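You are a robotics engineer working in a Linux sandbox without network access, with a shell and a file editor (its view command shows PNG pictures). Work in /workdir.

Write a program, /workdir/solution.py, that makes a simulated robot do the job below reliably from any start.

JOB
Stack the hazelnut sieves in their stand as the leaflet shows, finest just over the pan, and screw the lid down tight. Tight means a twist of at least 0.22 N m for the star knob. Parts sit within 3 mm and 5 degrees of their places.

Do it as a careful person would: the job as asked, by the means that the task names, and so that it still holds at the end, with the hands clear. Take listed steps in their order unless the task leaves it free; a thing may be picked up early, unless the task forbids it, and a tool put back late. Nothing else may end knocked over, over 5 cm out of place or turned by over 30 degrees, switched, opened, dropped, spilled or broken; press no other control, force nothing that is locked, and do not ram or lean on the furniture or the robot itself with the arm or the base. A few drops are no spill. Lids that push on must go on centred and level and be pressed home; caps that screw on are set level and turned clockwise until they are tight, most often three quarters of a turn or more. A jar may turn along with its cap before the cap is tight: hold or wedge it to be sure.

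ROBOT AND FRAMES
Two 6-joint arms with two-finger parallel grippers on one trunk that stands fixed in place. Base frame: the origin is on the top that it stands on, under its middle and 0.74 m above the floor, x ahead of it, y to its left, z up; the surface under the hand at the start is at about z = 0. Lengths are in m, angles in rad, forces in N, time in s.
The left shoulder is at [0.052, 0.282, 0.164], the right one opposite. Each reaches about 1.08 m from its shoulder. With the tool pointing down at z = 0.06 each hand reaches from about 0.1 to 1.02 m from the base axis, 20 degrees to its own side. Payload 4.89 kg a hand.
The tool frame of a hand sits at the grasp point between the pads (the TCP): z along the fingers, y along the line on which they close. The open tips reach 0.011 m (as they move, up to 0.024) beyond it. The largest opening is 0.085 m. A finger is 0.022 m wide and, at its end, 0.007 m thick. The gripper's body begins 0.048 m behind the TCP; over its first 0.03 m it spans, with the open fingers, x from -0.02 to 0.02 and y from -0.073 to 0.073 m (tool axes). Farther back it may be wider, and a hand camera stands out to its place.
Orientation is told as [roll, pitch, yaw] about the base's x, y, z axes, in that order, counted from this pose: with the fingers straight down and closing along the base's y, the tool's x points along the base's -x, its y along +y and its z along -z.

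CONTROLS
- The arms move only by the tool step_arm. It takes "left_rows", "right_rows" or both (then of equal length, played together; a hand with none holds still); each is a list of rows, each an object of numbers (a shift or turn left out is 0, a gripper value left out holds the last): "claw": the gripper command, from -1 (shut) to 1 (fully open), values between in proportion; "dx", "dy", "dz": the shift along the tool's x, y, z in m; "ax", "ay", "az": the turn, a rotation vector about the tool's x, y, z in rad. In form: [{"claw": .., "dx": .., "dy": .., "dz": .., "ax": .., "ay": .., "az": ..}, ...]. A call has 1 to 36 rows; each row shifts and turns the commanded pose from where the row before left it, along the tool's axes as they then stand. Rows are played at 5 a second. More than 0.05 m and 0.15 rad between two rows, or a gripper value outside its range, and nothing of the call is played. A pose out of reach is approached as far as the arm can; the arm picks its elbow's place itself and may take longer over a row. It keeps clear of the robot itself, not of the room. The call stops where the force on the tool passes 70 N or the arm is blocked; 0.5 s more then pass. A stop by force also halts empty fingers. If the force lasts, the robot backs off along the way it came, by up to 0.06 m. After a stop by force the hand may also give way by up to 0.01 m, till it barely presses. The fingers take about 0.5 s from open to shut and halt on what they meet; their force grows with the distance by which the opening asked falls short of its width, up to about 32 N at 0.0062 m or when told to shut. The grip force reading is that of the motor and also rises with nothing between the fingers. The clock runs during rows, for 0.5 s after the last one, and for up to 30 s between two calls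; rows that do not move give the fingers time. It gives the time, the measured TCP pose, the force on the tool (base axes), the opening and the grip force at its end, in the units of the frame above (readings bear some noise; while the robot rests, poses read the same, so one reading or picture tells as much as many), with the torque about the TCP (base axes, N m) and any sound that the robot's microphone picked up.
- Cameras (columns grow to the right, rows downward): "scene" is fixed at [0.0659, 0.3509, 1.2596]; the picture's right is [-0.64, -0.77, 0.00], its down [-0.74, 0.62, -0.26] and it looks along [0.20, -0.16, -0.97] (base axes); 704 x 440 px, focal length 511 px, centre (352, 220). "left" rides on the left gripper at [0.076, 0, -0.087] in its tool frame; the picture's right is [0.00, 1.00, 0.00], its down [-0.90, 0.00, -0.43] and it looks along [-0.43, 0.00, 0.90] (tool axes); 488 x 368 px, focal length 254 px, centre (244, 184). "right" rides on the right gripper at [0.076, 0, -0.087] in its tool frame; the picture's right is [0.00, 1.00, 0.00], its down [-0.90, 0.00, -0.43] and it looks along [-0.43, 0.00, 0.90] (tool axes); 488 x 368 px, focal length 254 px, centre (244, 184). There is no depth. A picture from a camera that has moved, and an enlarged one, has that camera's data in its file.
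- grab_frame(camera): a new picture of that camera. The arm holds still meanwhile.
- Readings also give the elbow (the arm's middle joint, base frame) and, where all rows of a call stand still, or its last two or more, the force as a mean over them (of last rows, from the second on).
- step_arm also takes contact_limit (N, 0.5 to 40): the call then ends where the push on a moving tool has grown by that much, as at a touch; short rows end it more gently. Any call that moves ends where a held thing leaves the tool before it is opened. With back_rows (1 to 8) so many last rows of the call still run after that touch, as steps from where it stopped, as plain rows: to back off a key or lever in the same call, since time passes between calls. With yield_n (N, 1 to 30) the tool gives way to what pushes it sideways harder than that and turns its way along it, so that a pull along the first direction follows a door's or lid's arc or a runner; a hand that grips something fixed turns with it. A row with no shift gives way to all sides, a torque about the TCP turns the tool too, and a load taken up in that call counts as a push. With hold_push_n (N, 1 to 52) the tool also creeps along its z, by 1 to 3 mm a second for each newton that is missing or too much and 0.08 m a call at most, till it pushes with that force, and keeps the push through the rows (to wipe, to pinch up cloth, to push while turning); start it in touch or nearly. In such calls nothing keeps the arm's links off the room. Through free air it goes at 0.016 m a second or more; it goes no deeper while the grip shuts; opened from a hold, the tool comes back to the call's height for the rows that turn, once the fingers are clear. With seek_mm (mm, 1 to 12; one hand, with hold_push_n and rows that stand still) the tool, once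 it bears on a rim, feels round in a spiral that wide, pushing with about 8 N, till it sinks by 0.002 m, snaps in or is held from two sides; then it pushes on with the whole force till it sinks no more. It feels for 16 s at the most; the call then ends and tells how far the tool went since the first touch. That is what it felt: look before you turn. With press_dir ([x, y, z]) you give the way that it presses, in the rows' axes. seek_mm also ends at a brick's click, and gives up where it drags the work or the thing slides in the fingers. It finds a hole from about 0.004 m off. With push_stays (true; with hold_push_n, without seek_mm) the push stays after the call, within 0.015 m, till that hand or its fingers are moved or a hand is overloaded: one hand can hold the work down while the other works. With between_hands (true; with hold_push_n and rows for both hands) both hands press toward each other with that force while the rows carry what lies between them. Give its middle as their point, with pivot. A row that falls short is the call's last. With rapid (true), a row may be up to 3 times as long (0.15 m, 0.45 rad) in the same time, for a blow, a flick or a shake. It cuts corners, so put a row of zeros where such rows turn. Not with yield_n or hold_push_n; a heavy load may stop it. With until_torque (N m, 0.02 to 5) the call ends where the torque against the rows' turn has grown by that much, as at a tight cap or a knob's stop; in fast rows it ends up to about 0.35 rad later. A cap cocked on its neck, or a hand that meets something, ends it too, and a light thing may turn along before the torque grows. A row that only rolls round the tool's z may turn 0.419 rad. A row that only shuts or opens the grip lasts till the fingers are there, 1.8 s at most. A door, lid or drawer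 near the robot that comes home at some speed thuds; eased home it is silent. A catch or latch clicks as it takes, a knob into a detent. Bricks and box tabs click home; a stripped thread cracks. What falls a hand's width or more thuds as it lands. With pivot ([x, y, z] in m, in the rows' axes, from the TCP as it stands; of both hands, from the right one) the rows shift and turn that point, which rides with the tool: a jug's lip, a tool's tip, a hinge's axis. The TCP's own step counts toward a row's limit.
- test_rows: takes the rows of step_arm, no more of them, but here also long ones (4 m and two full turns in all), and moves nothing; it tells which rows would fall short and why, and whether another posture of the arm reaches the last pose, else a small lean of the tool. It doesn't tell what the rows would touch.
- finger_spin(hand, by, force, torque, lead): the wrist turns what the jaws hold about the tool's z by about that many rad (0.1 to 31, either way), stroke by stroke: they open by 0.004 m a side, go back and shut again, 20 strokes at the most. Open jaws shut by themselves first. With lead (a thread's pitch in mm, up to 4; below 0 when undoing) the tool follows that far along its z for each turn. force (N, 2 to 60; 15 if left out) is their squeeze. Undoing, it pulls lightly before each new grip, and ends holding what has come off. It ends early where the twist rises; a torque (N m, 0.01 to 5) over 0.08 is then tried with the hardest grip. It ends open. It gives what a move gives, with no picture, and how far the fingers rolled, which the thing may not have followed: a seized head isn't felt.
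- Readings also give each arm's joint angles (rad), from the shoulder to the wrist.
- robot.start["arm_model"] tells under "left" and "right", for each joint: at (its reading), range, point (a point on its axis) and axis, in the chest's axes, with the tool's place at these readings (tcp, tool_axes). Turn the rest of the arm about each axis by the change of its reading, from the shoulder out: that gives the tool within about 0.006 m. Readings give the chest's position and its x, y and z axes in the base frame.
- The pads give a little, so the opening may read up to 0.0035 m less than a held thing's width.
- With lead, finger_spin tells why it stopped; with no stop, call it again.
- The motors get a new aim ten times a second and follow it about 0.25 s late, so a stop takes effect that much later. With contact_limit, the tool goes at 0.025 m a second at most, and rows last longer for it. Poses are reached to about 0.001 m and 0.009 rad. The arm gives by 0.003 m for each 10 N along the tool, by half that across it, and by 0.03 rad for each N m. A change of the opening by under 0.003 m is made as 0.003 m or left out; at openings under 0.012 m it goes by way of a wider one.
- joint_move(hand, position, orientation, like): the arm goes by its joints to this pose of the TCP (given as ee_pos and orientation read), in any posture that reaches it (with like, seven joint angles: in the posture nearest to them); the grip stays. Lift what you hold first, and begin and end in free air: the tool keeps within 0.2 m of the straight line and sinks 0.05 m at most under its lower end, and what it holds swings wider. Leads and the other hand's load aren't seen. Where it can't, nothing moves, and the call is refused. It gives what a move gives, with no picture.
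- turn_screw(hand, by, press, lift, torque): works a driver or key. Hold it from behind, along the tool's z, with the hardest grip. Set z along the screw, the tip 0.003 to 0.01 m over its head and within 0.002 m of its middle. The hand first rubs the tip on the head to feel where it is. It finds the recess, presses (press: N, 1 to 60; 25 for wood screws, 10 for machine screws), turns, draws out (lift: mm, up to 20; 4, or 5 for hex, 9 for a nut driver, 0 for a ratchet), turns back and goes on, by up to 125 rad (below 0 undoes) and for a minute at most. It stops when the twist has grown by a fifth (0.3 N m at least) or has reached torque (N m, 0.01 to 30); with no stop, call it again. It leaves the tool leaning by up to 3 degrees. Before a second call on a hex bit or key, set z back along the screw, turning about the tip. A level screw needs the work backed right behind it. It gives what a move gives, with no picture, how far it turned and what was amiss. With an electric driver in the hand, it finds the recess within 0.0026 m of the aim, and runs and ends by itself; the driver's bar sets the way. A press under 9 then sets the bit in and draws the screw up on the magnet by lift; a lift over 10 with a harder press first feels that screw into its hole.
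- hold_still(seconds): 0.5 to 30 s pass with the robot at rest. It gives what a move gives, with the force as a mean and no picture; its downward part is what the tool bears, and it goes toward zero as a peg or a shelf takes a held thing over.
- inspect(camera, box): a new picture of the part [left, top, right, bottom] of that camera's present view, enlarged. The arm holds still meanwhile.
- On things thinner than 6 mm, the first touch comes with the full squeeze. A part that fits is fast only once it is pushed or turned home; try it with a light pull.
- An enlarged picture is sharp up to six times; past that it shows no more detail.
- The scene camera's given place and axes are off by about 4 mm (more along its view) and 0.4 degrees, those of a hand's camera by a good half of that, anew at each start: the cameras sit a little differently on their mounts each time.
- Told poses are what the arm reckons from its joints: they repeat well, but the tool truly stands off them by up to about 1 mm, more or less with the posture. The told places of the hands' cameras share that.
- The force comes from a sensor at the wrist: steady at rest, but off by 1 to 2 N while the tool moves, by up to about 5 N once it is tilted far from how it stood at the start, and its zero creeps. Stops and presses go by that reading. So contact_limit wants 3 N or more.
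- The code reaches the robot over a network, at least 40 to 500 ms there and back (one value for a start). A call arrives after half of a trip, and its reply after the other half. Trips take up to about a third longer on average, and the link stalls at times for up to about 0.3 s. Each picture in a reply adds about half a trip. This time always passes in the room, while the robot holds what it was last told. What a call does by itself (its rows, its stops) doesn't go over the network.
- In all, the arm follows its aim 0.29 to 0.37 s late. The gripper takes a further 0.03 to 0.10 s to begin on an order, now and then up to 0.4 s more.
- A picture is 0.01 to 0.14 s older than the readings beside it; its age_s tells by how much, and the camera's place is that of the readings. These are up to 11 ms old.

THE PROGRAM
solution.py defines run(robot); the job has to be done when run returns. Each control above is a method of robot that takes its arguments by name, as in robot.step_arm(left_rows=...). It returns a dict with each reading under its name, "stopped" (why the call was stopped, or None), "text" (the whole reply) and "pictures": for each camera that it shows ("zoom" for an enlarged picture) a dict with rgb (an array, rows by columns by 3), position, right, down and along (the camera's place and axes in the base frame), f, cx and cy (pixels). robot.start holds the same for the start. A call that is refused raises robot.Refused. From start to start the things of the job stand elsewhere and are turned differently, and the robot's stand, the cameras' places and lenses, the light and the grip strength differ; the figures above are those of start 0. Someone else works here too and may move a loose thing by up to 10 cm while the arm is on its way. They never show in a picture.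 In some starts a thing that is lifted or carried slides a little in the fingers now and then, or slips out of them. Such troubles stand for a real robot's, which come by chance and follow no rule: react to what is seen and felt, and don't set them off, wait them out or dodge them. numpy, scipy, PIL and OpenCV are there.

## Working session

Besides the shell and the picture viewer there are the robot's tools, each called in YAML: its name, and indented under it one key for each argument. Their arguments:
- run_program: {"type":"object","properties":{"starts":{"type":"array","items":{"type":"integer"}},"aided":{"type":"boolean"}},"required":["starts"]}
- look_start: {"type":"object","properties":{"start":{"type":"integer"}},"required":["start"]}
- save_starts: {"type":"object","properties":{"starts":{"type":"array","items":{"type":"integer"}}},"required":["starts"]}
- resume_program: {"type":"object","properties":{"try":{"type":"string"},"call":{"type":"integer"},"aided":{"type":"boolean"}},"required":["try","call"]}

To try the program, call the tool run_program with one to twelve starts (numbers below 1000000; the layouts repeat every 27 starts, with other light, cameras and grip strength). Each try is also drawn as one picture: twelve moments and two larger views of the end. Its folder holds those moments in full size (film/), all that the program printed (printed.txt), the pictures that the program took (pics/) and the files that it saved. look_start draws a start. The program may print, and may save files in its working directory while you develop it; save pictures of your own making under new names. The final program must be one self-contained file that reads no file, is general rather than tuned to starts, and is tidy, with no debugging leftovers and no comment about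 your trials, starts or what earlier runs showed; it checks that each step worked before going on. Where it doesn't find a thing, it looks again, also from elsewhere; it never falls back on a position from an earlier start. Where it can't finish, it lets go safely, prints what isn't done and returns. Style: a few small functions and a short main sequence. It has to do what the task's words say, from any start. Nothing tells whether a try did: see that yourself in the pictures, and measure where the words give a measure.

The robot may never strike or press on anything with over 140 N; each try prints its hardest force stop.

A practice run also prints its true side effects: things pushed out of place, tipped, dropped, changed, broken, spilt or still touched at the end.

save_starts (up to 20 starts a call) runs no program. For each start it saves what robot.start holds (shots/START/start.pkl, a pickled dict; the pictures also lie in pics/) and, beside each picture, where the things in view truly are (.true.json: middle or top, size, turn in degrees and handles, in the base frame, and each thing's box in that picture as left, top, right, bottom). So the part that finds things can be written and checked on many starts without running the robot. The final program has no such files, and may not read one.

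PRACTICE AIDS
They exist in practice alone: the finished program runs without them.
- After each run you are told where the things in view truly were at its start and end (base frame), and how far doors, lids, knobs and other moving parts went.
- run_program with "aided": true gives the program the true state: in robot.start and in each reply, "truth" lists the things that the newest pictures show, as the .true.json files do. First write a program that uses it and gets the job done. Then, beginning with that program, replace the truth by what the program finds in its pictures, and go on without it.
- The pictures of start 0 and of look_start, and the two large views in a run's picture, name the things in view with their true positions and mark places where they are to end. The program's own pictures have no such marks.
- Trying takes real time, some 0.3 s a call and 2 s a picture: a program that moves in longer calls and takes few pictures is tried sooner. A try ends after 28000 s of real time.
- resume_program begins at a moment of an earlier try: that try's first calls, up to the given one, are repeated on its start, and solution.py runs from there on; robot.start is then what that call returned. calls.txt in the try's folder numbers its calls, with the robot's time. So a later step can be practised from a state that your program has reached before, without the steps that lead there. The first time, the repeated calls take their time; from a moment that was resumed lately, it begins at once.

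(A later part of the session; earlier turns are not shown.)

View /workdir/dev/o.png

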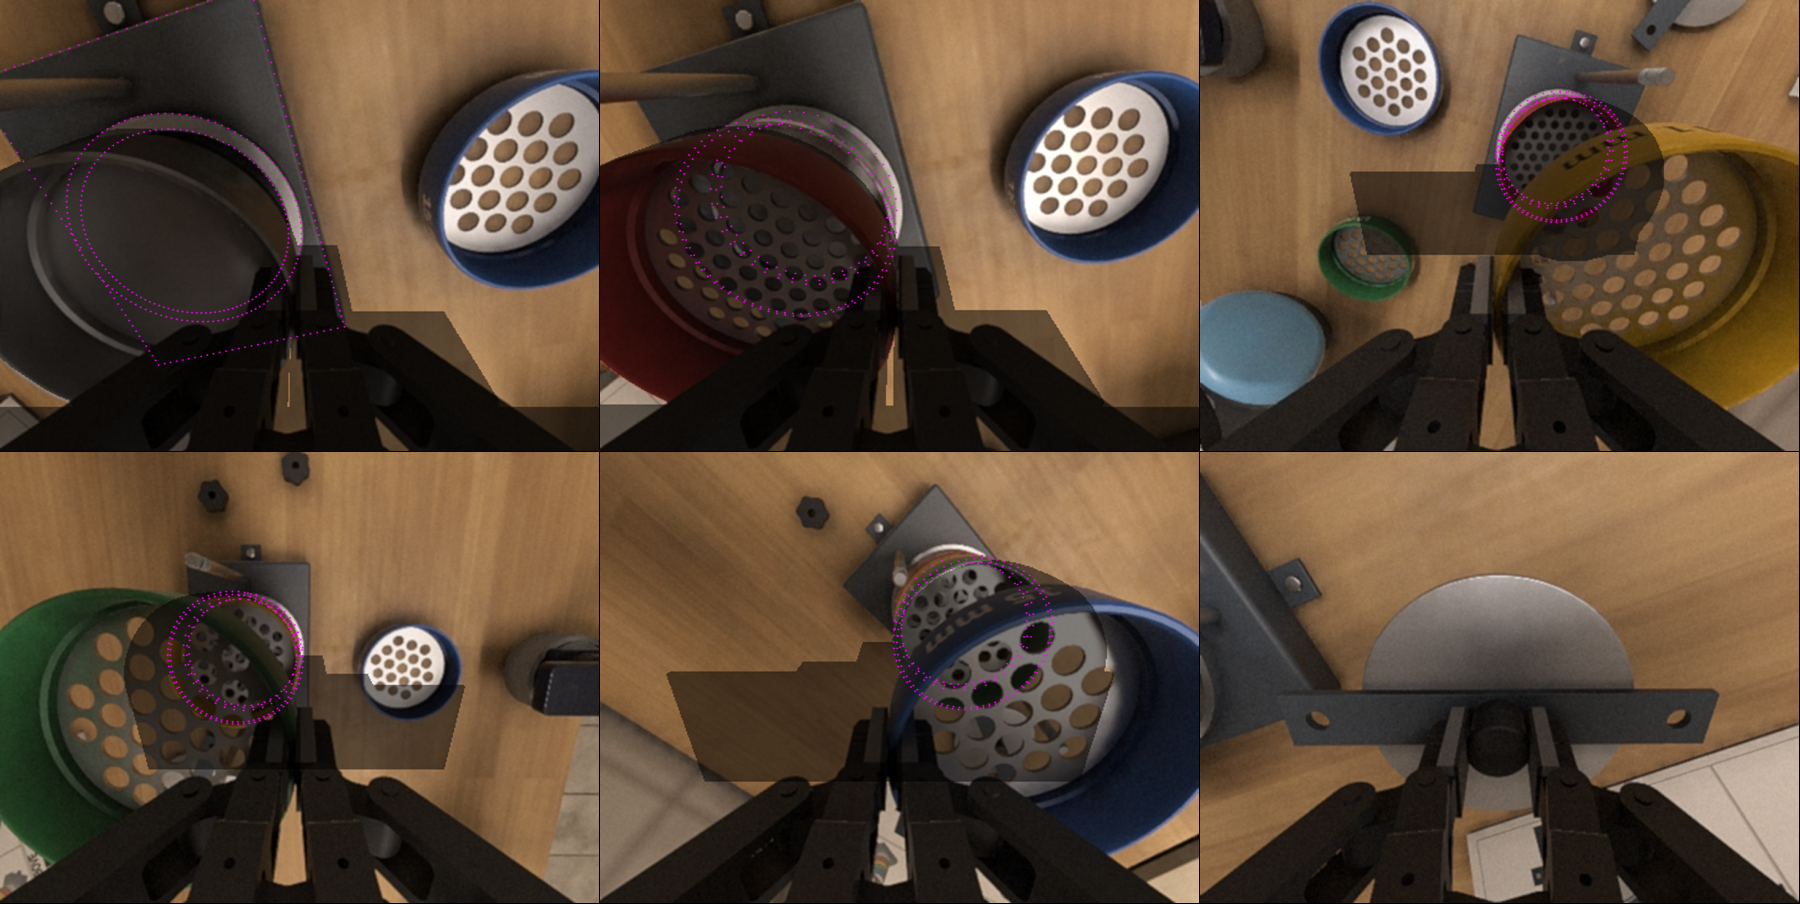

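```bash
cd /workdir && ls && wc -l src/*.py && cat src/00_head.py src/10_geometry.py src/20_parts.py src/30_vision.py
```

```text
__pycache__
dev
pics
runs
shots
solution.py
src
src_bak1
src_bak2
start0
   15 src/00_head.py
   77 src/10_geometry.py
   63 src/20_parts.py
  171 src/30_vision.py
  151 src/40_arm.py
  133 src/50_cell.py
  112 src/60_survey.py
  255 src/70_handling.py
   68 src/80_main.py
 1045 total
"""Stacks the hazelnut sieves in their stand and screws the lid down with the two star knobs."""
import itertools

import cv2
import numpy as np
from scipy.optimize import differential_evolution, least_squares
from scipy.spatial.transform import Rotation

TURN = 2 * np.pi


class Trouble(Exception):
    """A step that did not work out."""


# ---------------------------------------------------------------- geometry
# A pose is [x, y, z, roll, pitch, yaw]. A hand's frame has its origin at the TCP, y along the
# jaws and z up the gripper; a part's frame has its origin in the middle of its foot.

def pose(x=0., y=0., z=0., roll=0., pitch=0., yaw=0.):
    return np.array([x, y, z, roll, pitch, yaw], float)


def axes(at):
    return Rotation.from_euler('xyz', at[..., 3:]).as_matrix()


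def carry(at, points):
    """Points given in the frame of a pose (or of each of several poses), in the outer frame."""
    return np.asarray(points, float) @ np.swapaxes(axes(at), -1, -2) + at[..., None, :3]


def wrapped(angle):
    return (angle + np.pi) % TURN - np.pi


def unwound(at, yaw):
    """The same pose, with its yaw as near to the given one as whole turns bring it."""
    return np.r_[at[:5], yaw + wrapped(at[5] - yaw)]


def chain(a, b):
    angles = Rotation.from_matrix(axes(a) @ axes(b)).as_euler('xyz')
    return unwound(np.r_[carry(a, [b[:3]])[0], angles], a[5] + b[5])


def inverse(a):
    angles = Rotation.from_matrix(axes(a).T).as_euler('xyz')
    return unwound(np.r_[-a[:3] @ axes(a), angles], -a[5])


def raised(at, height):
    return at + pose(z=height)


def backed(at, length):
    """The pose (or each of several) moved along its own z."""
    return np.concatenate([at[..., :3] + length * axes(at)[..., 2], at[..., 3:]], -1)


def tilt(at):
    return np.arccos(np.clip(axes(at)[2, 2], -1, 1))


def apart(a, b):
    return np.hypot(a[0] - b[0], a[1] - b[1])


def distance(poses, at):
    """How unlike poses are, with 0.1 m counted as much as a radian."""
    return np.linalg.norm((poses - at) * (10, 10, 10, 1, 1, 1), axis=-1)


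def between(waypoints, step=0.045, turn=0.14):
    """Poses along the straight legs between waypoints, at most one step apart."""
    poses = [waypoints[0]]
    for a, b in zip(waypoints, waypoints[1:]):
        count = max(np.linalg.norm(b[:3] - a[:3]) / step, np.linalg.norm(b[3:] - a[3:]) / turn)
        poses += list(np.linspace(a, b, int(count) + 2)[1:])
    return np.array(poses)


def circle(radius, z=0., count=72):
    angles = np.arange(count) * TURN / count
    return np.c_[radius * np.cos(angles), radius * np.sin(angles), np.full(count, z)]


def rectangle(half_x, half_y, z):
    corners = [pose(a * half_x, b * half_y, z) for a, b in ((1, 1), (-1, 1), (-1, -1), (1, -1), (1, 1))]
    return between(corners, step=0.005)[:-1, :3]


# ---------------------------------------------------------------- the parts

RINGS = ('pan', 'red', 'yellow', 'green', 'blue')    # the leaflet's order, from the bottom up
LOOSE = RINGS[1:] + ('lid', 'pan', 'knob')           # from the easiest to tell to the hardest
PLATE_TOP, NESTING, ROD_OFFSET, ROD_TOP = 0.030, 0.032, 0.078, 0.224
RODS = (ROD_OFFSET, -ROD_OFFSET)
LID_SEAT = PLATE_TOP + len(RINGS) * NESTING
KNOB_SEAT = LID_SEAT + 0.016
THREAD_START, THREAD_PITCH = KNOB_SEAT + 0.0075, 0.00125
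TIGHT = 0.35                                         # N m; the job asks for at least 0.22
STEPS = ([(name, pose(z=PLATE_TOP + level * NESTING)) for level, name in enumerate(RINGS + ('lid',))]
         + [('knob', pose(0, rod, THREAD_START)) for rod in RODS])    # each part and its place in the stand


class Shape:
    """A kind of part: its bulk as discs (x, y, radius), its sharp edges as loops, the tubes (radii
    and heights) that may hide them, and where (radius, height) the pads take it."""

    def __init__(self, discs, height, loops, tubes, symmetry, grip=(0., 0.), width=0., opening=0.):
        self.discs, self.height, self.tubes, self.symmetry = np.array(discs), height, tubes, symmetry
        self.grip, self.width, self.opening = grip, width, opening
        self.points = np.concatenate(loops)
        self.runs = np.concatenate([np.roll(loop, -1, 0) - np.roll(loop, 1, 0) for loop in loops])

    def middle(self, at):
        return pose(*backed(at, self.height / 2)[:3])

    def resting(self, at):
        """That pose, at the height at which the part just touches the bench."""
        return raised(at, -carry(at, self.points)[:, 2].min())

    def edges(self, eye):
        """The points on its edges that show to an eye, followed by points just ahead of those."""
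        ways = (eye - self.points) / np.linalg.norm(eye - self.points, axis=1, keepdims=True)
        x, y, z = (self.points + np.arange(0.002, 0.13, 0.001)[:, None, None] * ways).T
        shown = ~np.any([(np.hypot(x, y) > inner) & (np.hypot(x, y) < outer) & (z > bottom) & (z < top)
                         for inner, outer, bottom, top in self.tubes], (0, 2))
        return np.r_[self.points[shown], (self.points + 0.05 * self.runs)[shown]]


def star(z):
    lobes = 0.0154 + 0.0012 * np.cos(np.arange(48) * 6 * TURN / 48)
    return circle(1., count=48) * lobes[:, None] + (0, 0, z)


RING = Shape([(0, 0, 0.06)], 0.04,
             [circle(0.06, 0.0395), circle(0.0575, 0.0403), circle(0.06, 0.008, 48),
              circle(0.057, 0.01, 36), circle(0.054, 0.0095, 36), circle(0.054, 0.0035, 48)],
             tubes=[(0.058, 0.0598, 0.008, 0.039)], symmetry=0, grip=(0.0585, 0.023), width=0.004, opening=0.03)
LID = Shape([(0, 0, 0.06), (0, 0.075, 0.02), (0, -0.075, 0.02)], 0.038,
            [circle(0.0598, 0.0105), rectangle(0.013, 0.0918, 0.016), circle(0.012, 0.0375, 16)]
            + [circle(0.0047, 0.016, 16) + (0, y, 0) for y in RODS],
            tubes=[(0., 0.0115, 0.016, 0.037)], symmetry=2, grip=(0., 0.031), width=0.024, opening=0.05)
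KNOB = Shape([(0, 0, 0.017)], 0.02,
             [star(0.02), star(0.008), circle(0.004, 0.02, 32), circle(0.009, 0., 48), circle(0.004, 0., 24)],
             tubes=[(0., 0.015, 0.0082, 0.0198), (0., 0.0088, 0.0002, 0.009)],
             symmetry=6, grip=(0., 0.015), width=0.03, opening=0.055)
STAND = Shape([(0, 0, 0.064)] + [(x, y, 0.01) for x, y, _ in rectangle(0.061, 0.09, 0)[::2]], PLATE_TOP,
              [circle(0.0568, 0.038, 120), circle(0.064, 0.038, 120), rectangle(0.0705, 0.0993, 0.029)],
              tubes=[(0.0575, 0.0635, PLATE_TOP, 0.0375)], symmetry=2)
SHAPES = dict(dict.fromkeys(RINGS, RING), lid=LID, knob=KNOB, stand=STAND)


# ---------------------------------------------------------------- seeing

CELL = 0.004
GRID = np.mgrid[-0.08:0.95:CELL, -0.95:1.05:CELL].transpose(1, 2, 0)


def above(value, limit, width=0.1):
    return np.clip(0.5 + (value - limit) / width, 0, 1)


def colour_layers(rgb):
    """How much each pixel looks like each material, judged against the wood of the bench."""
    red, green, blue = np.log(cv2.GaussianBlur(rgb, (0, 0), 0.6) + 8).transpose(2, 0, 1)
    warm, sallow = red - green, green - blue
    wood = (warm > 0.1) & (warm < 0.4) & (sallow > 0.18) & (sallow < 0.6) & (green > 3.9)
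    if wood.any():
        warm, sallow = warm - np.median(warm[wood]), sallow - np.median(sallow[wood])
    layers = {'red': above(warm, 0.22),
              'yellow': above(sallow, 0.22) * above(warm, -0.15),
              'green': above(-warm, 0.3) * above(sallow, -0.2),
              'blue': above(-sallow, 0.45, 0.06) * above(-warm, 0.22)}
    plain = 1 - np.max(list(layers.values()), 0)
    wooden = above(warm + sallow, -0.26)
    shade = np.log(cv2.medianBlur(rgb[..., 1].astype(np.uint8), 51) + 8.) - green
    dark = plain * np.maximum(above(shade, 0.45), (1 - wooden) * above(shade, -0.1)).astype(np.float32)
    return dict(layers, bench=plain * wooden, lit=plain * wooden * (1 - dark), grey=plain * (1 - wooden),
                plain=plain, dark=dark)


def edge_layers(rgb):
    """The structure tensor (xx, 2xy, yy) of the picture at twice its size."""
    large = cv2.resize(cv2.GaussianBlur(rgb, (0, 0), 0.7), None, fx=2, fy=2,
                       interpolation=cv2.INTER_CUBIC)
    level = cv2.GaussianBlur(large.mean(2), (0, 0), 16)[..., None] + 20
    dy, dx = np.gradient(large, axis=(0, 1)) / level
    return np.dstack([(dx * dx).sum(2), 2 * (dx * dy).sum(2), (dy * dy).sum(2)])


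def sample(layer, spots):
    return cv2.remap(layer, spots.astype(np.float32), None, cv2.INTER_LINEAR)


class Picture:
    """A picture of a hand's camera. `mount` is how far that camera sits off its told place."""

    def __init__(self, shot, hand, opening, mount):
        rgb = shot['rgb'].astype(np.float32)
        self.mount, self.place = mount, np.array(shot['position'])
        self.axes = np.array([shot['right'], shot['down'], shot['along']]).T
        self.focus, self.middle = shot['f'], np.array([shot['cx'], shot['cy']]) - 0.5
        self.colours, self.edges = colour_layers(rgb), edge_layers(rgb)
        self.free = np.ones(rgb.shape[:2], np.float32)    # 0 where something hides the room
        jaw = opening / 2
        finger = (-0.013, 0.013), (jaw - 0.001, jaw + 0.017), (jaw / 4 - 0.025, 0.04)
        link = (-0.02, 0.02), (jaw, jaw + 0.04), (0.024, 0.05)
        palm = (-0.03, 0.02), (0., 0.08), (0.058, 0.06)
        for box, side in itertools.product((finger, link, palm), (1, -1)):
            self.hide(hand, box[0], side * np.array(box[1]), box[2])

    def hide(self, frame, *box):
        """Leaves out what lies behind a box, given by its spans along the frame's axes."""
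        corners = self.pixels(carry(frame, list(itertools.product(*box))))
        cv2.fillConvexPoly(self.free, cv2.convexHull(corners.round().astype(np.int32)), 0)

    def pixels(self, points, mount=None):
        seen = carry(self.mount if mount is None else mount, (points - self.place) @ self.axes)
        return self.middle + self.focus * seen[..., :2] / np.maximum(seen[..., 2:], 1e-3)

    def from_above(self, z):
        """The colour layers laid out on GRID at height z, and where the picture shows that plane."""
        spots = self.pixels(np.dstack([GRID, np.full(GRID.shape[:2], z)]))
        seen = sample(self.free, spots)
        return {colour: seen * sample(layer, spots) for colour, layer in self.colours.items()}, seen

    def on_edges(self, outlines):
        """For each piece of these outlines: the contrast across it, how true to its course
        the edge there runs (0 to 1), and whether it is in view."""
        spots, ahead = np.split(self.pixels(outlines), 2, axis=1)
        tx, ty = (ahead - spots).transpose(2, 0, 1)
        xx, xy, yy = sample(self.edges, 2 * spots + 0.5).transpose(2, 0, 1)
        across = abs(xx * ty * ty - xy * tx * ty + yy * tx * tx) / (tx * tx + ty * ty + 1e-9)
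        return np.sqrt(across), across / (xx + yy + 1e-9), sample(self.free, spots)


def marks(name, yaw):
    """What a part looks like from above: areas, each with the colour that it should have."""
    u, v = np.mgrid[-36:37, -36:37] * CELL
    x, y = abs(u * np.cos(yaw) + v * np.sin(yaw)), abs(v * np.cos(yaw) - u * np.sin(yaw))
    r = np.hypot(u, v)

    def band(inner, outer):
        return (r >= inner) & (r < outer)

    if name == 'knob':
        return [('dark', band(0, 0.013)), ('lit', band(0.024, 0.03))]
    if name == 'pan':
        return [('grey', band(0, 0.04)), ('grey', band(0.05, 0.058)), ('bench', band(0.066, 0.076))]
    if name == 'lid':
        return [('grey', band(0, 0.056)), ('grey', (x < 0.01) & (y > 0.066) & (y < 0.088)),
                ('bench', band(0.067, 0.078) & (x > 0.024))]
    if name == 'stand':
        edge = np.maximum(x - 0.07, y - 0.098)
        return [('grey', edge < -0.02), ('grey', (edge > -0.014) & (edge < -0.003)),
                ('bench', (edge > 0.006) & (edge < 0.022))]
    return [(name, band(0.052, 0.062)), ('plain', band(0, 0.025))]


def likeness(layers, seen, areas):
    """For each cell of GRID: the least share of its colour that any of the areas has there."""
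    shares = []
    for colour, area in areas:
        kernel = (area / area.sum()).astype(np.float32)
        found, shown = (cv2.filter2D(layer, -1, kernel, borderType=cv2.BORDER_CONSTANT)
                        for layer in (layers[colour], seen))
        shares.append(found / np.maximum(shown, 0.6 if colour == 'lit' else 0.85))
    return np.min(shares, 0)


def sightings(picture, name):
    """Where the picture seems to show that part standing on the bench, as (likeness, pose)."""
    layers, seen = picture.from_above({'lid': 0.014, 'knob': 0.014, 'stand': 0.028}.get(name, 0.036))
    yaws = np.arange(-6, 6) * np.pi / 12 if SHAPES[name].symmetry == 2 else [0.]
    maps = np.array([likeness(layers, seen, marks(name, yaw)) for yaw in yaws])
    best, found = maps.max(0), []
    while best.max() > (0.45 if name in RINGS[1:] else 0.6):
        cell = np.unravel_index(best.argmax(), best.shape)
        found.append((best[cell], pose(*GRID[cell], yaw=yaws[maps[:, cell[0], cell[1]].argmax()])))
        best[np.linalg.norm(GRID - GRID[cell], axis=2) < 1.5 * SHAPES[name].discs[0, 2]] = 0
    return found


def fit(picture, name, guess, play, pivot=None):
    """The pose near the guess at which the part's edges lie best on those of the picture, and the
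    share of them that it shows. `play` is how far it may be shifted and turned about the pivot."""
    pivot = SHAPES[name].middle(guess) if pivot is None else pivot
    local = chain(inverse(pivot), guess)
    shown = SHAPES[name].edges(carry(inverse(guess), [picture.place])[0])
    edges, free = carry(local, shown), play > 0

    def changes(values):
        full = np.zeros((values.shape[1], 6))
        full[:, free] = values.T * play[free]
        return full

    def misfit(values):
        contrast, true, seen = picture.on_edges(carry(pivot, carry(changes(values), edges)))
        step = seen * contrast * true ** 2
        return 0.04 * abs(values).sum(0) - (step / (step + 0.05)).mean(1)

    best = differential_evolution(misfit, [(-1, 1)] * free.sum(), strategy='rand1bin', popsize=20,
                                  mutation=(0.3, 0.8), recombination=0.9, maxiter=200, tol=0.001,
                                  polish=False, vectorized=True, updating='deferred', seed=1)
    found = chain(chain(pivot, changes(best.x[:, None])[0]), local)
    contrast, true, seen = picture.on_edges(carry(found, shown)[None])
    return found, (seen * contrast * true ** 8 > 0.02).sum() / max(seen.sum(), 0.4 * seen.size)


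def calibrate(pictures, stands):
    """The camera's mount and the stand's pose that explain where each picture shows the stand."""
    points = STAND.points[::8]
    spots = [picture.pixels(carry(stand, points)) for picture, stand in zip(pictures, stands)]

    def misfit(values):
        stand = carry(pose(*values[6:8], yaw=values[8]), points)
        errors = [picture.pixels(stand, values[:6]) - seen for picture, seen in zip(pictures, spots)]
        return np.r_[np.ravel(errors), values[:3] / 0.002, values[3:6] / 0.004]

    values = least_squares(misfit, np.r_[np.zeros(6), stands[0][[0, 1, 5]]]).x
    return values[:6], pose(*values[6:8], yaw=values[8])
```

```bash
cd /workdir && cat src/40_arm.py src/50_cell.py src/60_survey.py
```

```text
# ---------------------------------------------------------------- the arms

TO_TOOL = (-1, 1, -1)    # from the axes of a hand's frame to those that the robot's rows use


def beads(*links):
    """Balls [x, y, z, radius] strung along links given as (starts, ends, radius, count)."""
    strings = []
    for starts, ends, radius, count in links:
        centres = np.linspace(starts, ends, count, axis=1)
        strings.append(np.dstack([centres, np.full(centres.shape[:2], radius)]))
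    return np.concatenate(strings, 1)


def gap(these, those):
    """The least distance between two sets of balls, for each pose."""
    spans = np.linalg.norm(these[:, :, None, :3] - those[:, None, :, :3], axis=-1)
    return (spans - these[:, :, None, 3] - those[:, None, :, 3]).min((1, 2))


def rows_along(poses):
    """The rows of step_arm that lead a hand from each pose to the next."""
    rows = []
    for start, end in zip(poses, poses[1:]):
        shift = chain(inverse(start), end)
        values = np.r_[shift[:3] * TO_TOOL, Rotation.from_matrix(axes(shift)).as_rotvec() * TO_TOOL]
        rows.append(dict(zip(('dx', 'dy', 'dz', 'ax', 'ay', 'az'), values.tolist())))
    return rows


def claw(opening):
    return float(np.clip(2 * opening / 0.085 - 1, -1, 1))


class Arm:
    """One arm: where it is, what it holds, and the calls that move it."""

    def __init__(self, robot, name):
        self.robot, self.name, self.side = robot, name, 1 if name == 'left' else -1
        self.shoulder = np.add(robot.start['chest position'], robot.start['arm_model'][name]['point'][0])
        self.mount = pose()    # how far the camera sits off its told place
        self.stand = None      # the stand's pose as this hand measures it
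        self.load = None       # the name of what it holds
        self.gripped = None    # the pose of that in the hand's frame when it was gripped
        self.held = None       # the same as it was last seen
        self.bias = 0.         # how much too high the camera saw it while it still stood on the bench
        self.read(robot.start)

    def read(self, reply):
        joints = reply[f'{self.name}_joint angles']
        told = np.r_[reply[f'{self.name}_ee_pos'], reply[f'{self.name}_orientation']]
        self.aim = self.pose = unwound(told, self.side * (joints[6] - joints[0]))
        self.opening = reply[f'{self.name}_opening']
        return reply

    def call(self, control, **arguments):
        try:
            reply = self.read(control(**arguments))
        except self.robot.Refused as refusal:
            raise Trouble(f'the {self.name} arm refused: {refusal}') from refusal
        if self.load and self.opening < SHAPES[self.load].width / 3:
            self.load = None
            raise Trouble('it has slipped out of the fingers')
        return reply

    def play(self, rows, **options):
        return self.call(self.robot.step_arm, **{f'{self.name}_rows': rows}, **options)

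    def reaches(self, *waypoints):
        """Whether the robot could take this hand through the waypoints. Nothing moves."""
        rows = rows_along(between([self.aim, *waypoints], step=1., turn=0.5))
        try:
            reply = self.robot.test_rows(**{f'{self.name}_rows': rows})
        except self.robot.Refused:
            return False
        return f'{self.name} hand would fall short' not in reply

    def move(self, *waypoints, step=0.045, opening=None, **options):
        """Goes through the waypoints. Returns why the move was stopped, or None."""
        poses = between([self.aim, *waypoints], step)
        rows = rows_along(poses)
        if opening is not None:
            rows[0]['claw'] = claw(opening)
        for first in range(0, len(rows), 36):
            stopped = self.play(rows[first:first + 36], **options)['stopped']
            if stopped:
                return stopped
        miss = self.pose - poses[-1]
        if np.linalg.norm(miss[:3]) > 0.008 or np.linalg.norm(miss[3:]) > 0.04:
            return 'it fell short'
        self.aim = poses[-1] + 0.3 * miss    # the motors keep their aim, not the pose that was reached
        return None

    def go(self, *waypoints, **options):
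        stopped = self.move(*waypoints, **options)
        if stopped:
            raise Trouble(f'the {self.name} arm did not arrive: {stopped}')

    def grip(self, opening):
        aim = self.aim
        self.play([{'claw': claw(opening)}])
        self.aim = aim

    def push_home(self, seek):
        """Pushes lightly straight down, feeling round or just giving way, so that its load sinks home."""
        down = -axes(self.pose)[2] * TO_TOOL
        manner = {'seek_mm': 3} if seek else {'yield_n': 1.5}
        self.play([{'dz': 0.}] * 14, hold_push_n=6, press_dir=down.tolist(), **manner)

    def look(self):
        shot = self.robot.grab_frame(camera=self.name)['pictures'][self.name]
        return Picture(shot, self.pose, self.opening, self.mount)

    def heading(self, poses):
        out = poses[:, :3] + 0.242 * axes(poses)[:, :, 2] - self.shoulder
        span = np.hypot(out[:, 0], out[:, 1])
        return np.arctan2(out[:, 1], out[:, 0]) + self.side * np.arcsin(np.minimum(0.134 / span, 1)), span

    def limbs(self, poses, opening, loaded=True):
        """For each pose of the hand: trunk, forearm, wrist and tip as balls, and the reach to spare."""
        heading, span = self.heading(poses)
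        up, ahead = axes(poses)[:, :, 2], np.c_[np.cos(heading), np.sin(heading), 0 * heading]
        inward, shoulder = self.side * np.cross(ahead, (0, 0, 1)), self.shoulder + 0 * ahead
        across = self.side * np.cross(up, inward)
        neck = poses[:, :3] + 0.242 * up
        bend = neck - 0.1 * across / np.linalg.norm(across, axis=1, keepdims=True)
        forward, rise = ((bend - shoulder) * ahead).sum(1), bend[:, 2] - self.shoulder[2]
        reach = np.hypot(forward, rise)
        slope = np.arctan2(rise, forward) + np.arccos(np.minimum((0.027 + reach ** 2) / (0.85 * reach), 1))
        elbow = shoulder + 0.425 * (ahead * np.cos(slope)[:, None] + np.outer(np.sin(slope), (0, 0, 1)))
        trunk = beads((shoulder - (0, 0, 0.16), shoulder + (0, 0, 0.02), 0.064, 6),
                      (shoulder + 0.04 * inward, shoulder + 0.158 * inward, 0.06, 4),
                      (shoulder + 0.138 * inward, elbow + 0.138 * inward, 0.05, 10))
        forearm = beads((elbow + 0.027 * inward, elbow + 0.147 * inward, 0.055, 4),
                        (elbow, bend - 0.127 * inward, 0.04, 10))
        wrist = beads((bend - 0.147 * inward, bend, 0.04, 5), (1.3 * bend - 0.3 * neck, neck, 0.04, 4),
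                      (neck + 0.035 * up, poses[:, :3] + 0.085 * up, 0.04, 7))
        tip = [(-0.076, 0, 0.097, 0.028)]
        for side in (1, -1):
            tip += [(0, side * (opening / 2 + 0.002), z, 0.012) for z in (-0.01, 0.005, 0.02)]
            tip += [(0, side * (opening / 4 + 0.03), 0.055, 0.022)]
        if self.load and loaded:
            for x, y, radius in SHAPES[self.load].discs:
                rim = circle(max(radius - 0.015, 0), 0.015, 12 if radius > 0.02 else 1) + (x, y, 0)
                tip += [(*point, 0.02) for point in carry(self.held, rim)]
        tip = np.array(tip)
        tip = np.dstack([carry(poses, tip[:, :3]), np.tile(tip[:, 3], (len(poses), 1))])
        spare = np.min([0.82 - reach, span - 0.145, 0.2 * (3.0 - abs(poses[:, 5] - heading))], 0)
        return trunk, forearm, wrist, tip, spare


# ---------------------------------------------------------------- the workplace

TRAVEL = 0.30       # height at which a hand carries things over the rods
HOVER = 0.07        # height over a grip from which a hand takes its last look
ROOMY = 0.03        # clearance beyond which more is of no use
NARROW = 0.004      # clearance that is too little
MAST = beads((np.array([[0., 0., 0.]]), np.array([[0., 0., 0.05]]), 0.055, 2),
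             (np.array([[-0.1, 0., 0.085]]), np.array([[0.05, 0., 0.085]]), 0.035, 6),
             (np.array([[0.02, 0., 0.1]]), np.array([[-0.2, 0., 0.9]]), 0.03, 24))


def crowding(clearance):
    """What it costs to pass that near to something."""
    return (np.maximum(ROOMY - clearance, 0) / 0.01) ** 2 + 100 * (clearance < NARROW)


class Cell:
    """The robot and what is known of the things around it."""

    def __init__(self, robot):
        self.robot, self.arms = robot, [Arm(robot, 'left'), Arm(robot, 'right')]
        self.stand = None
        self.done = 0                                # how many of the STEPS are done
        self.shaken = False                          # whether the stack has been touched since it was checked
        self.loose = {name: [] for name in LOOSE}    # where the other parts were last seen
        self.doubted = []                            # where a hand came away empty
        self.leaflet = np.empty((0, 4))
        self.walls = None                            # ahead, right and left
        self.choice, self.shunned = pose(), []       # hand poses: the last, and those that failed

    def missing(self):
        return [name for name, _ in STEPS[self.done:]]

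    def other(self, arm):
        return self.arms[arm is self.arms[0]]

    def posts(self, spared=None):
        """All that stands on the bench but the spared thing, as upright cylinders [x, y, radius, top]."""
        posts = list(self.leaflet)
        things = [(name, at) for name in LOOSE for at in self.loose[name] if at is not spared]
        if self.stand is not None:
            rods = carry(self.stand, [(0, y, 0) for y in RODS])
            posts += [(x, y, 0.004, ROD_TOP) for x, y, _ in rods]
            if self.stand is not spared:
                things.append(('stand', self.stand))
                top = min(PLATE_TOP + self.done * NESTING, KNOB_SEAT)
                posts += [(*self.stand[:2], 0.061, top)] + [(x, y, 0.018, top) for x, y, _ in rods]
        for name, at in things:
            discs = SHAPES[name].discs
            centres = carry(at, discs * (1, 1, 0))
            posts += [(x, y, r, z + SHAPES[name].height) for (x, y, z), r in zip(centres, discs[:, 2])]
        return np.array(posts).reshape(-1, 4)

    def clearance(self, arm, poses, opening=0.085, loaded=True, spared=None, other_at=None):
        """For each pose of that hand: how near the arm and its load come to anything."""
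        trunk, forearm, wrist, tip, spare = arm.limbs(poses, opening, loaded)
        other = self.other(arm)
        other_at = other.pose if other_at is None else other_at
        others = np.concatenate([*other.limbs(other_at[None], other.opening)[:4], MAST], 1)
        links = np.concatenate([trunk[:, 6:], forearm, wrist], 1)
        balls = np.concatenate([links, tip], 1)
        gaps = [spare, gap(wrist, trunk) - 0.04, gap(tip, trunk) - 0.018, gap(links, others) - 0.04,
                gap(tip, others) - 0.018, (balls[..., 2] - balls[..., 3])[:, :links.shape[1] + 1].min(1)]
        posts = self.posts(spared)
        if len(posts):
            beside = np.linalg.norm(balls[:, :, None, :2] - posts[:, :2], axis=-1) - posts[:, 2]
            over = np.maximum(balls[:, :, None, 2] - posts[:, 3], 0)
            gaps.append((np.hypot(np.maximum(beside, 0), over) - balls[:, :, None, 3]).min((1, 2)))
        if self.walls is not None:
            x, y, _, radius = balls.transpose(2, 0, 1)
            ahead, right, left = self.walls
            gaps.append((np.min([ahead - x, y - right, left - y], 0) - radius).min(1))
        return np.min(gaps, 0)

    def route(self, arm, goal, opening, *onward):
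        """Waypoints to the goal, straight or up, across and down, that keep best clear of
        everything and from which the arm also gets on to the onward poses; or None."""
        def lifted(at, height, out):
            away = (at[:2] - arm.shoulder[:2]) / apart(at, arm.shoulder)
            return np.r_[at[:2] + out * away, max(at[2], height), at[3:]]

        opening, routes, rated = max(arm.opening, opening or 0), [[goal]], []
        if self.clearance(arm, goal[None], opening)[0] < 0:
            return None
        outs = sorted(itertools.product((0, 0.1, 0.2), repeat=2), key=sum)
        for (first, last), height, bow in itertools.product(outs, (TRAVEL, TRAVEL + 0.08), (0, 0.12, -0.12)):
            start, end = lifted(arm.aim, height, first), lifted(goal, height, last)
            routes.append([start, lifted((start + end) / 2, height, bow), end, goal])
        for route in routes:
            room = self.clearance(arm, between([arm.aim, *route], 0.02), opening)
            if room.min() > ROOMY and arm.reaches(*route, *onward):
                return route
            if room.min() > min(NARROW, room[0] - 0.002):
                rated.append((crowding(room).sum() + 0.1 * len(room), route))
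        best = [route for _, route in sorted(rated, key=lambda option: option[0])[:4]]
        return next((route for route in best if arm.reaches(*route, *onward)), None)

    def travel(self, arm, goal, opening=None):
        route = self.route(arm, goal, opening)
        if route is None:
            raise Trouble(f'no clear way for the {arm.name} arm')
        arm.go(*route, opening=opening)

    def parking(self, arm):
        return pose(0.42, self.stand[1] + arm.side * 0.42, 0.42)

    def park(self, arm):
        if np.linalg.norm((arm.pose - self.parking(arm))[:3]) > 0.02:
            self.travel(arm, self.parking(arm))

    def approach(self, arms, options, lead_in, opening, spared=None):
        """Of (cost, pose) options for a hand, picks one that leaves room and is within reach, and
        brings the hand to lead_in(pose). Returns the arm and the pose."""
        rated = []
        for arm in arms:
            costs, poses = map(np.array, zip(*options))
            swing = wrapped(poses[:, 5] - arm.heading(poses)[0])
            poses[:, 5] = arm.heading(poses)[0] + swing
            room = np.min([self.clearance(arm, these, opening, False, spared, self.parking(self.other(arm)))
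                           for these in (poses, lead_in(poses))], 0)
            costs += crowding(room) + 0.2 * abs(swing) + 0.2 * distance(poses, arm.pose)
            costs += 6 * np.maximum(-arm.side * poses[:, 1], 0)
            costs += sum(4 * (distance(poses, failed) < 0.6) for failed in self.shunned)
            rated += [(costs[i], arm, poses[i]) for i in np.argsort(costs)[:12] if room[i] > NARROW]
        for _, arm, self.choice in sorted(rated, key=lambda option: option[0]):
            self.park(self.other(arm))
            route = self.route(arm, lead_in(self.choice), opening, self.choice)
            if route:
                arm.go(*route, opening=None if arm.load else opening)
                return arm, self.choice
        raise Trouble('no hand has room to get there')


# ---------------------------------------------------------------- finding things

# From where each hand looks at its own side and at the middle, as (x, y, outward roll), round by round.
VIEWS = (((0.5, 0.27, 0.12), (0.4, 0.06, 0)),
         ((0.56, 0.3, 0.4), (0.32, 0.12, 0)),
         ((0.38, 0.28, 0.35), (0.47, 0.06, 0)))


def room_at(cell, at):
    """How far that spot on the bench is from the bench's ends, the robot and the known things."""
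    posts = [(*arm.shoulder[:2], 0.075, 1) for arm in cell.arms] + [(0, 0, 0.06, 1), *cell.posts()]
    x, y, radius, _ = np.array(posts).T
    ahead, right, left = cell.walls
    return min(*np.hypot(x - at[0], y - at[1]) - radius, ahead - at[0], at[1] - right, left - at[1])


def note_parts(cell, pictures):
    """Notes afresh where the pictures show the parts that are not yet in place, and returns
    whether all of them are beyond doubt."""
    missing = cell.missing()
    for picture in pictures:
        picture.hide(cell.stand, (-0.073, 0.073), (-0.102, 0.102), (0, PLATE_TOP))
        if 'lid' not in missing:
            picture.hide(cell.stand, (-0.018, 0.018), (-0.097, 0.097), (LID_SEAT, ROD_TOP + 0.01))
    cell.loose, sure = {name: [] for name in LOOSE}, 0
    for name in (name for name in LOOSE if name in missing):
        found = [sighting for picture in pictures for sighting in sightings(picture, name)]
        rated = []
        for own, at in found:
            votes = sum(like ** 6 for like, near in found if apart(near, at) < 0.02)
            doubts = sum(apart(spot, at) < 0.02 for spot in cell.doubted)
            rated.append((votes * 0.1 ** doubts, own, at))
        for votes, _, at in sorted(rated, key=lambda option: option[:2], reverse=True):
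            fits = room_at(cell, at) > 0.6 * SHAPES[name].discs[0, 2]
            if fits and len(cell.loose[name]) < missing.count(name):
                cell.loose[name].append(at)
                sure += votes > (0.8 if name == 'knob' else 0.05)
    return sure == len(missing)


def note_fixtures(cell, pictures):
    """Notes the stand, the bench's ends (which may be walls) and the leaflet that stands on it."""
    found = [(*sighting, picture) for picture in pictures for sighting in sightings(picture, 'stand')]
    if not found:
        return
    _, at, picture = max(found, key=lambda sighting: sighting[0])
    cell.stand = fit(picture, 'stand', at, pose(0.015, 0.015, yaw=0.25))[0]
    wood = np.max([picture.from_above(0)[0]['lit'] for picture in pictures], 0) > 0.5
    wood = cv2.morphologyEx(wood.astype(np.uint8), cv2.MORPH_OPEN, np.ones((5, 5), np.uint8))
    _, labels, stats, _ = cv2.connectedComponentsWithStats(wood)
    bench = labels == 1 + stats[1:, cv2.CC_STAT_AREA].argmax()
    xs, ys = GRID[bench.sum(1) > 40, 0, 0], GRID[0, bench.sum(0) > 40, 1]
    cell.walls = xs.max() + 0.005, ys.min() - 0.005, ys.max() + 0.005
    x, y = GRID.transpose(2, 0, 1)
    covered = ~bench & (x > 0.2) & (x < xs.max()) & (y > ys.min()) & (y < ys.max())
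    large = cv2.morphologyEx(covered.astype(np.uint8), cv2.MORPH_OPEN, np.ones((31, 61), np.uint8))
    spots = GRID[::8, ::8][large[::8, ::8] > 0]
    cell.leaflet = np.array([(x, y, 0.02, min(0.27, 0.07 + 1.4 * (x - spots[:, 0].min())))
                             for x, y in spots]).reshape(-1, 4)


def survey(cell, outer, inner):
    """Pictures of the bench from above: from each hand one at its own side and one near the middle."""
    def visit(arm, x, y, roll):
        route = cell.route(arm, pose(x, arm.side * y, 0.5, arm.side * roll, 0.44), 0.085)
        if route:
            arm.go(*route, opening=0.085)

    pictures = []
    for spot in (outer, inner):
        for arm in cell.arms:
            visit(arm, *spot)
            pictures.append(arm.look())
            if spot is inner:
                visit(arm, *outer)
    return pictures


def search(cell):
    """Looks over the bench, and again from elsewhere if need be. Returns whether all that is
    missing from the stand has been found."""
    pictures = []
    for outer, inner in VIEWS:
        pictures += survey(cell, outer, inner)
        if cell.stand is None:
            note_fixtures(cell, pictures)
        if cell.stand is not None and note_parts(cell, pictures):
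            return True
    if cell.stand is None:
        raise Trouble('the stand is not in sight')
    return False


def measure_stand(cell, arm):
    """Looks at the stand from all sides, which also tells how this hand's camera is mounted."""
    cell.park(cell.other(arm))
    views = [pose(-0.02, 0, TRAVEL), pose(-0.0585, 0, 0.13, yaw=np.pi / 2), pose(-0.0585, 0, 0.13, yaw=-np.pi / 2),
             pose(0.02, 0, TRAVEL, yaw=-arm.side * 2.7)]
    pictures, stands = [], []
    for view in views:
        cell.travel(arm, chain(cell.stand, view), opening=0.03)
        picture = arm.look()
        stand, quality = fit(picture, 'stand', cell.stand, pose(0.012, 0.012, 0.008, yaw=0.05))
        if quality > 0.4:
            pictures.append(picture)
            stands.append(stand)
    if len(pictures) < 3:
        raise Trouble(f'the {arm.name} camera does not show the stand well')
    arm.mount, arm.stand = calibrate(pictures, stands)
    cell.stand = arm.stand
```

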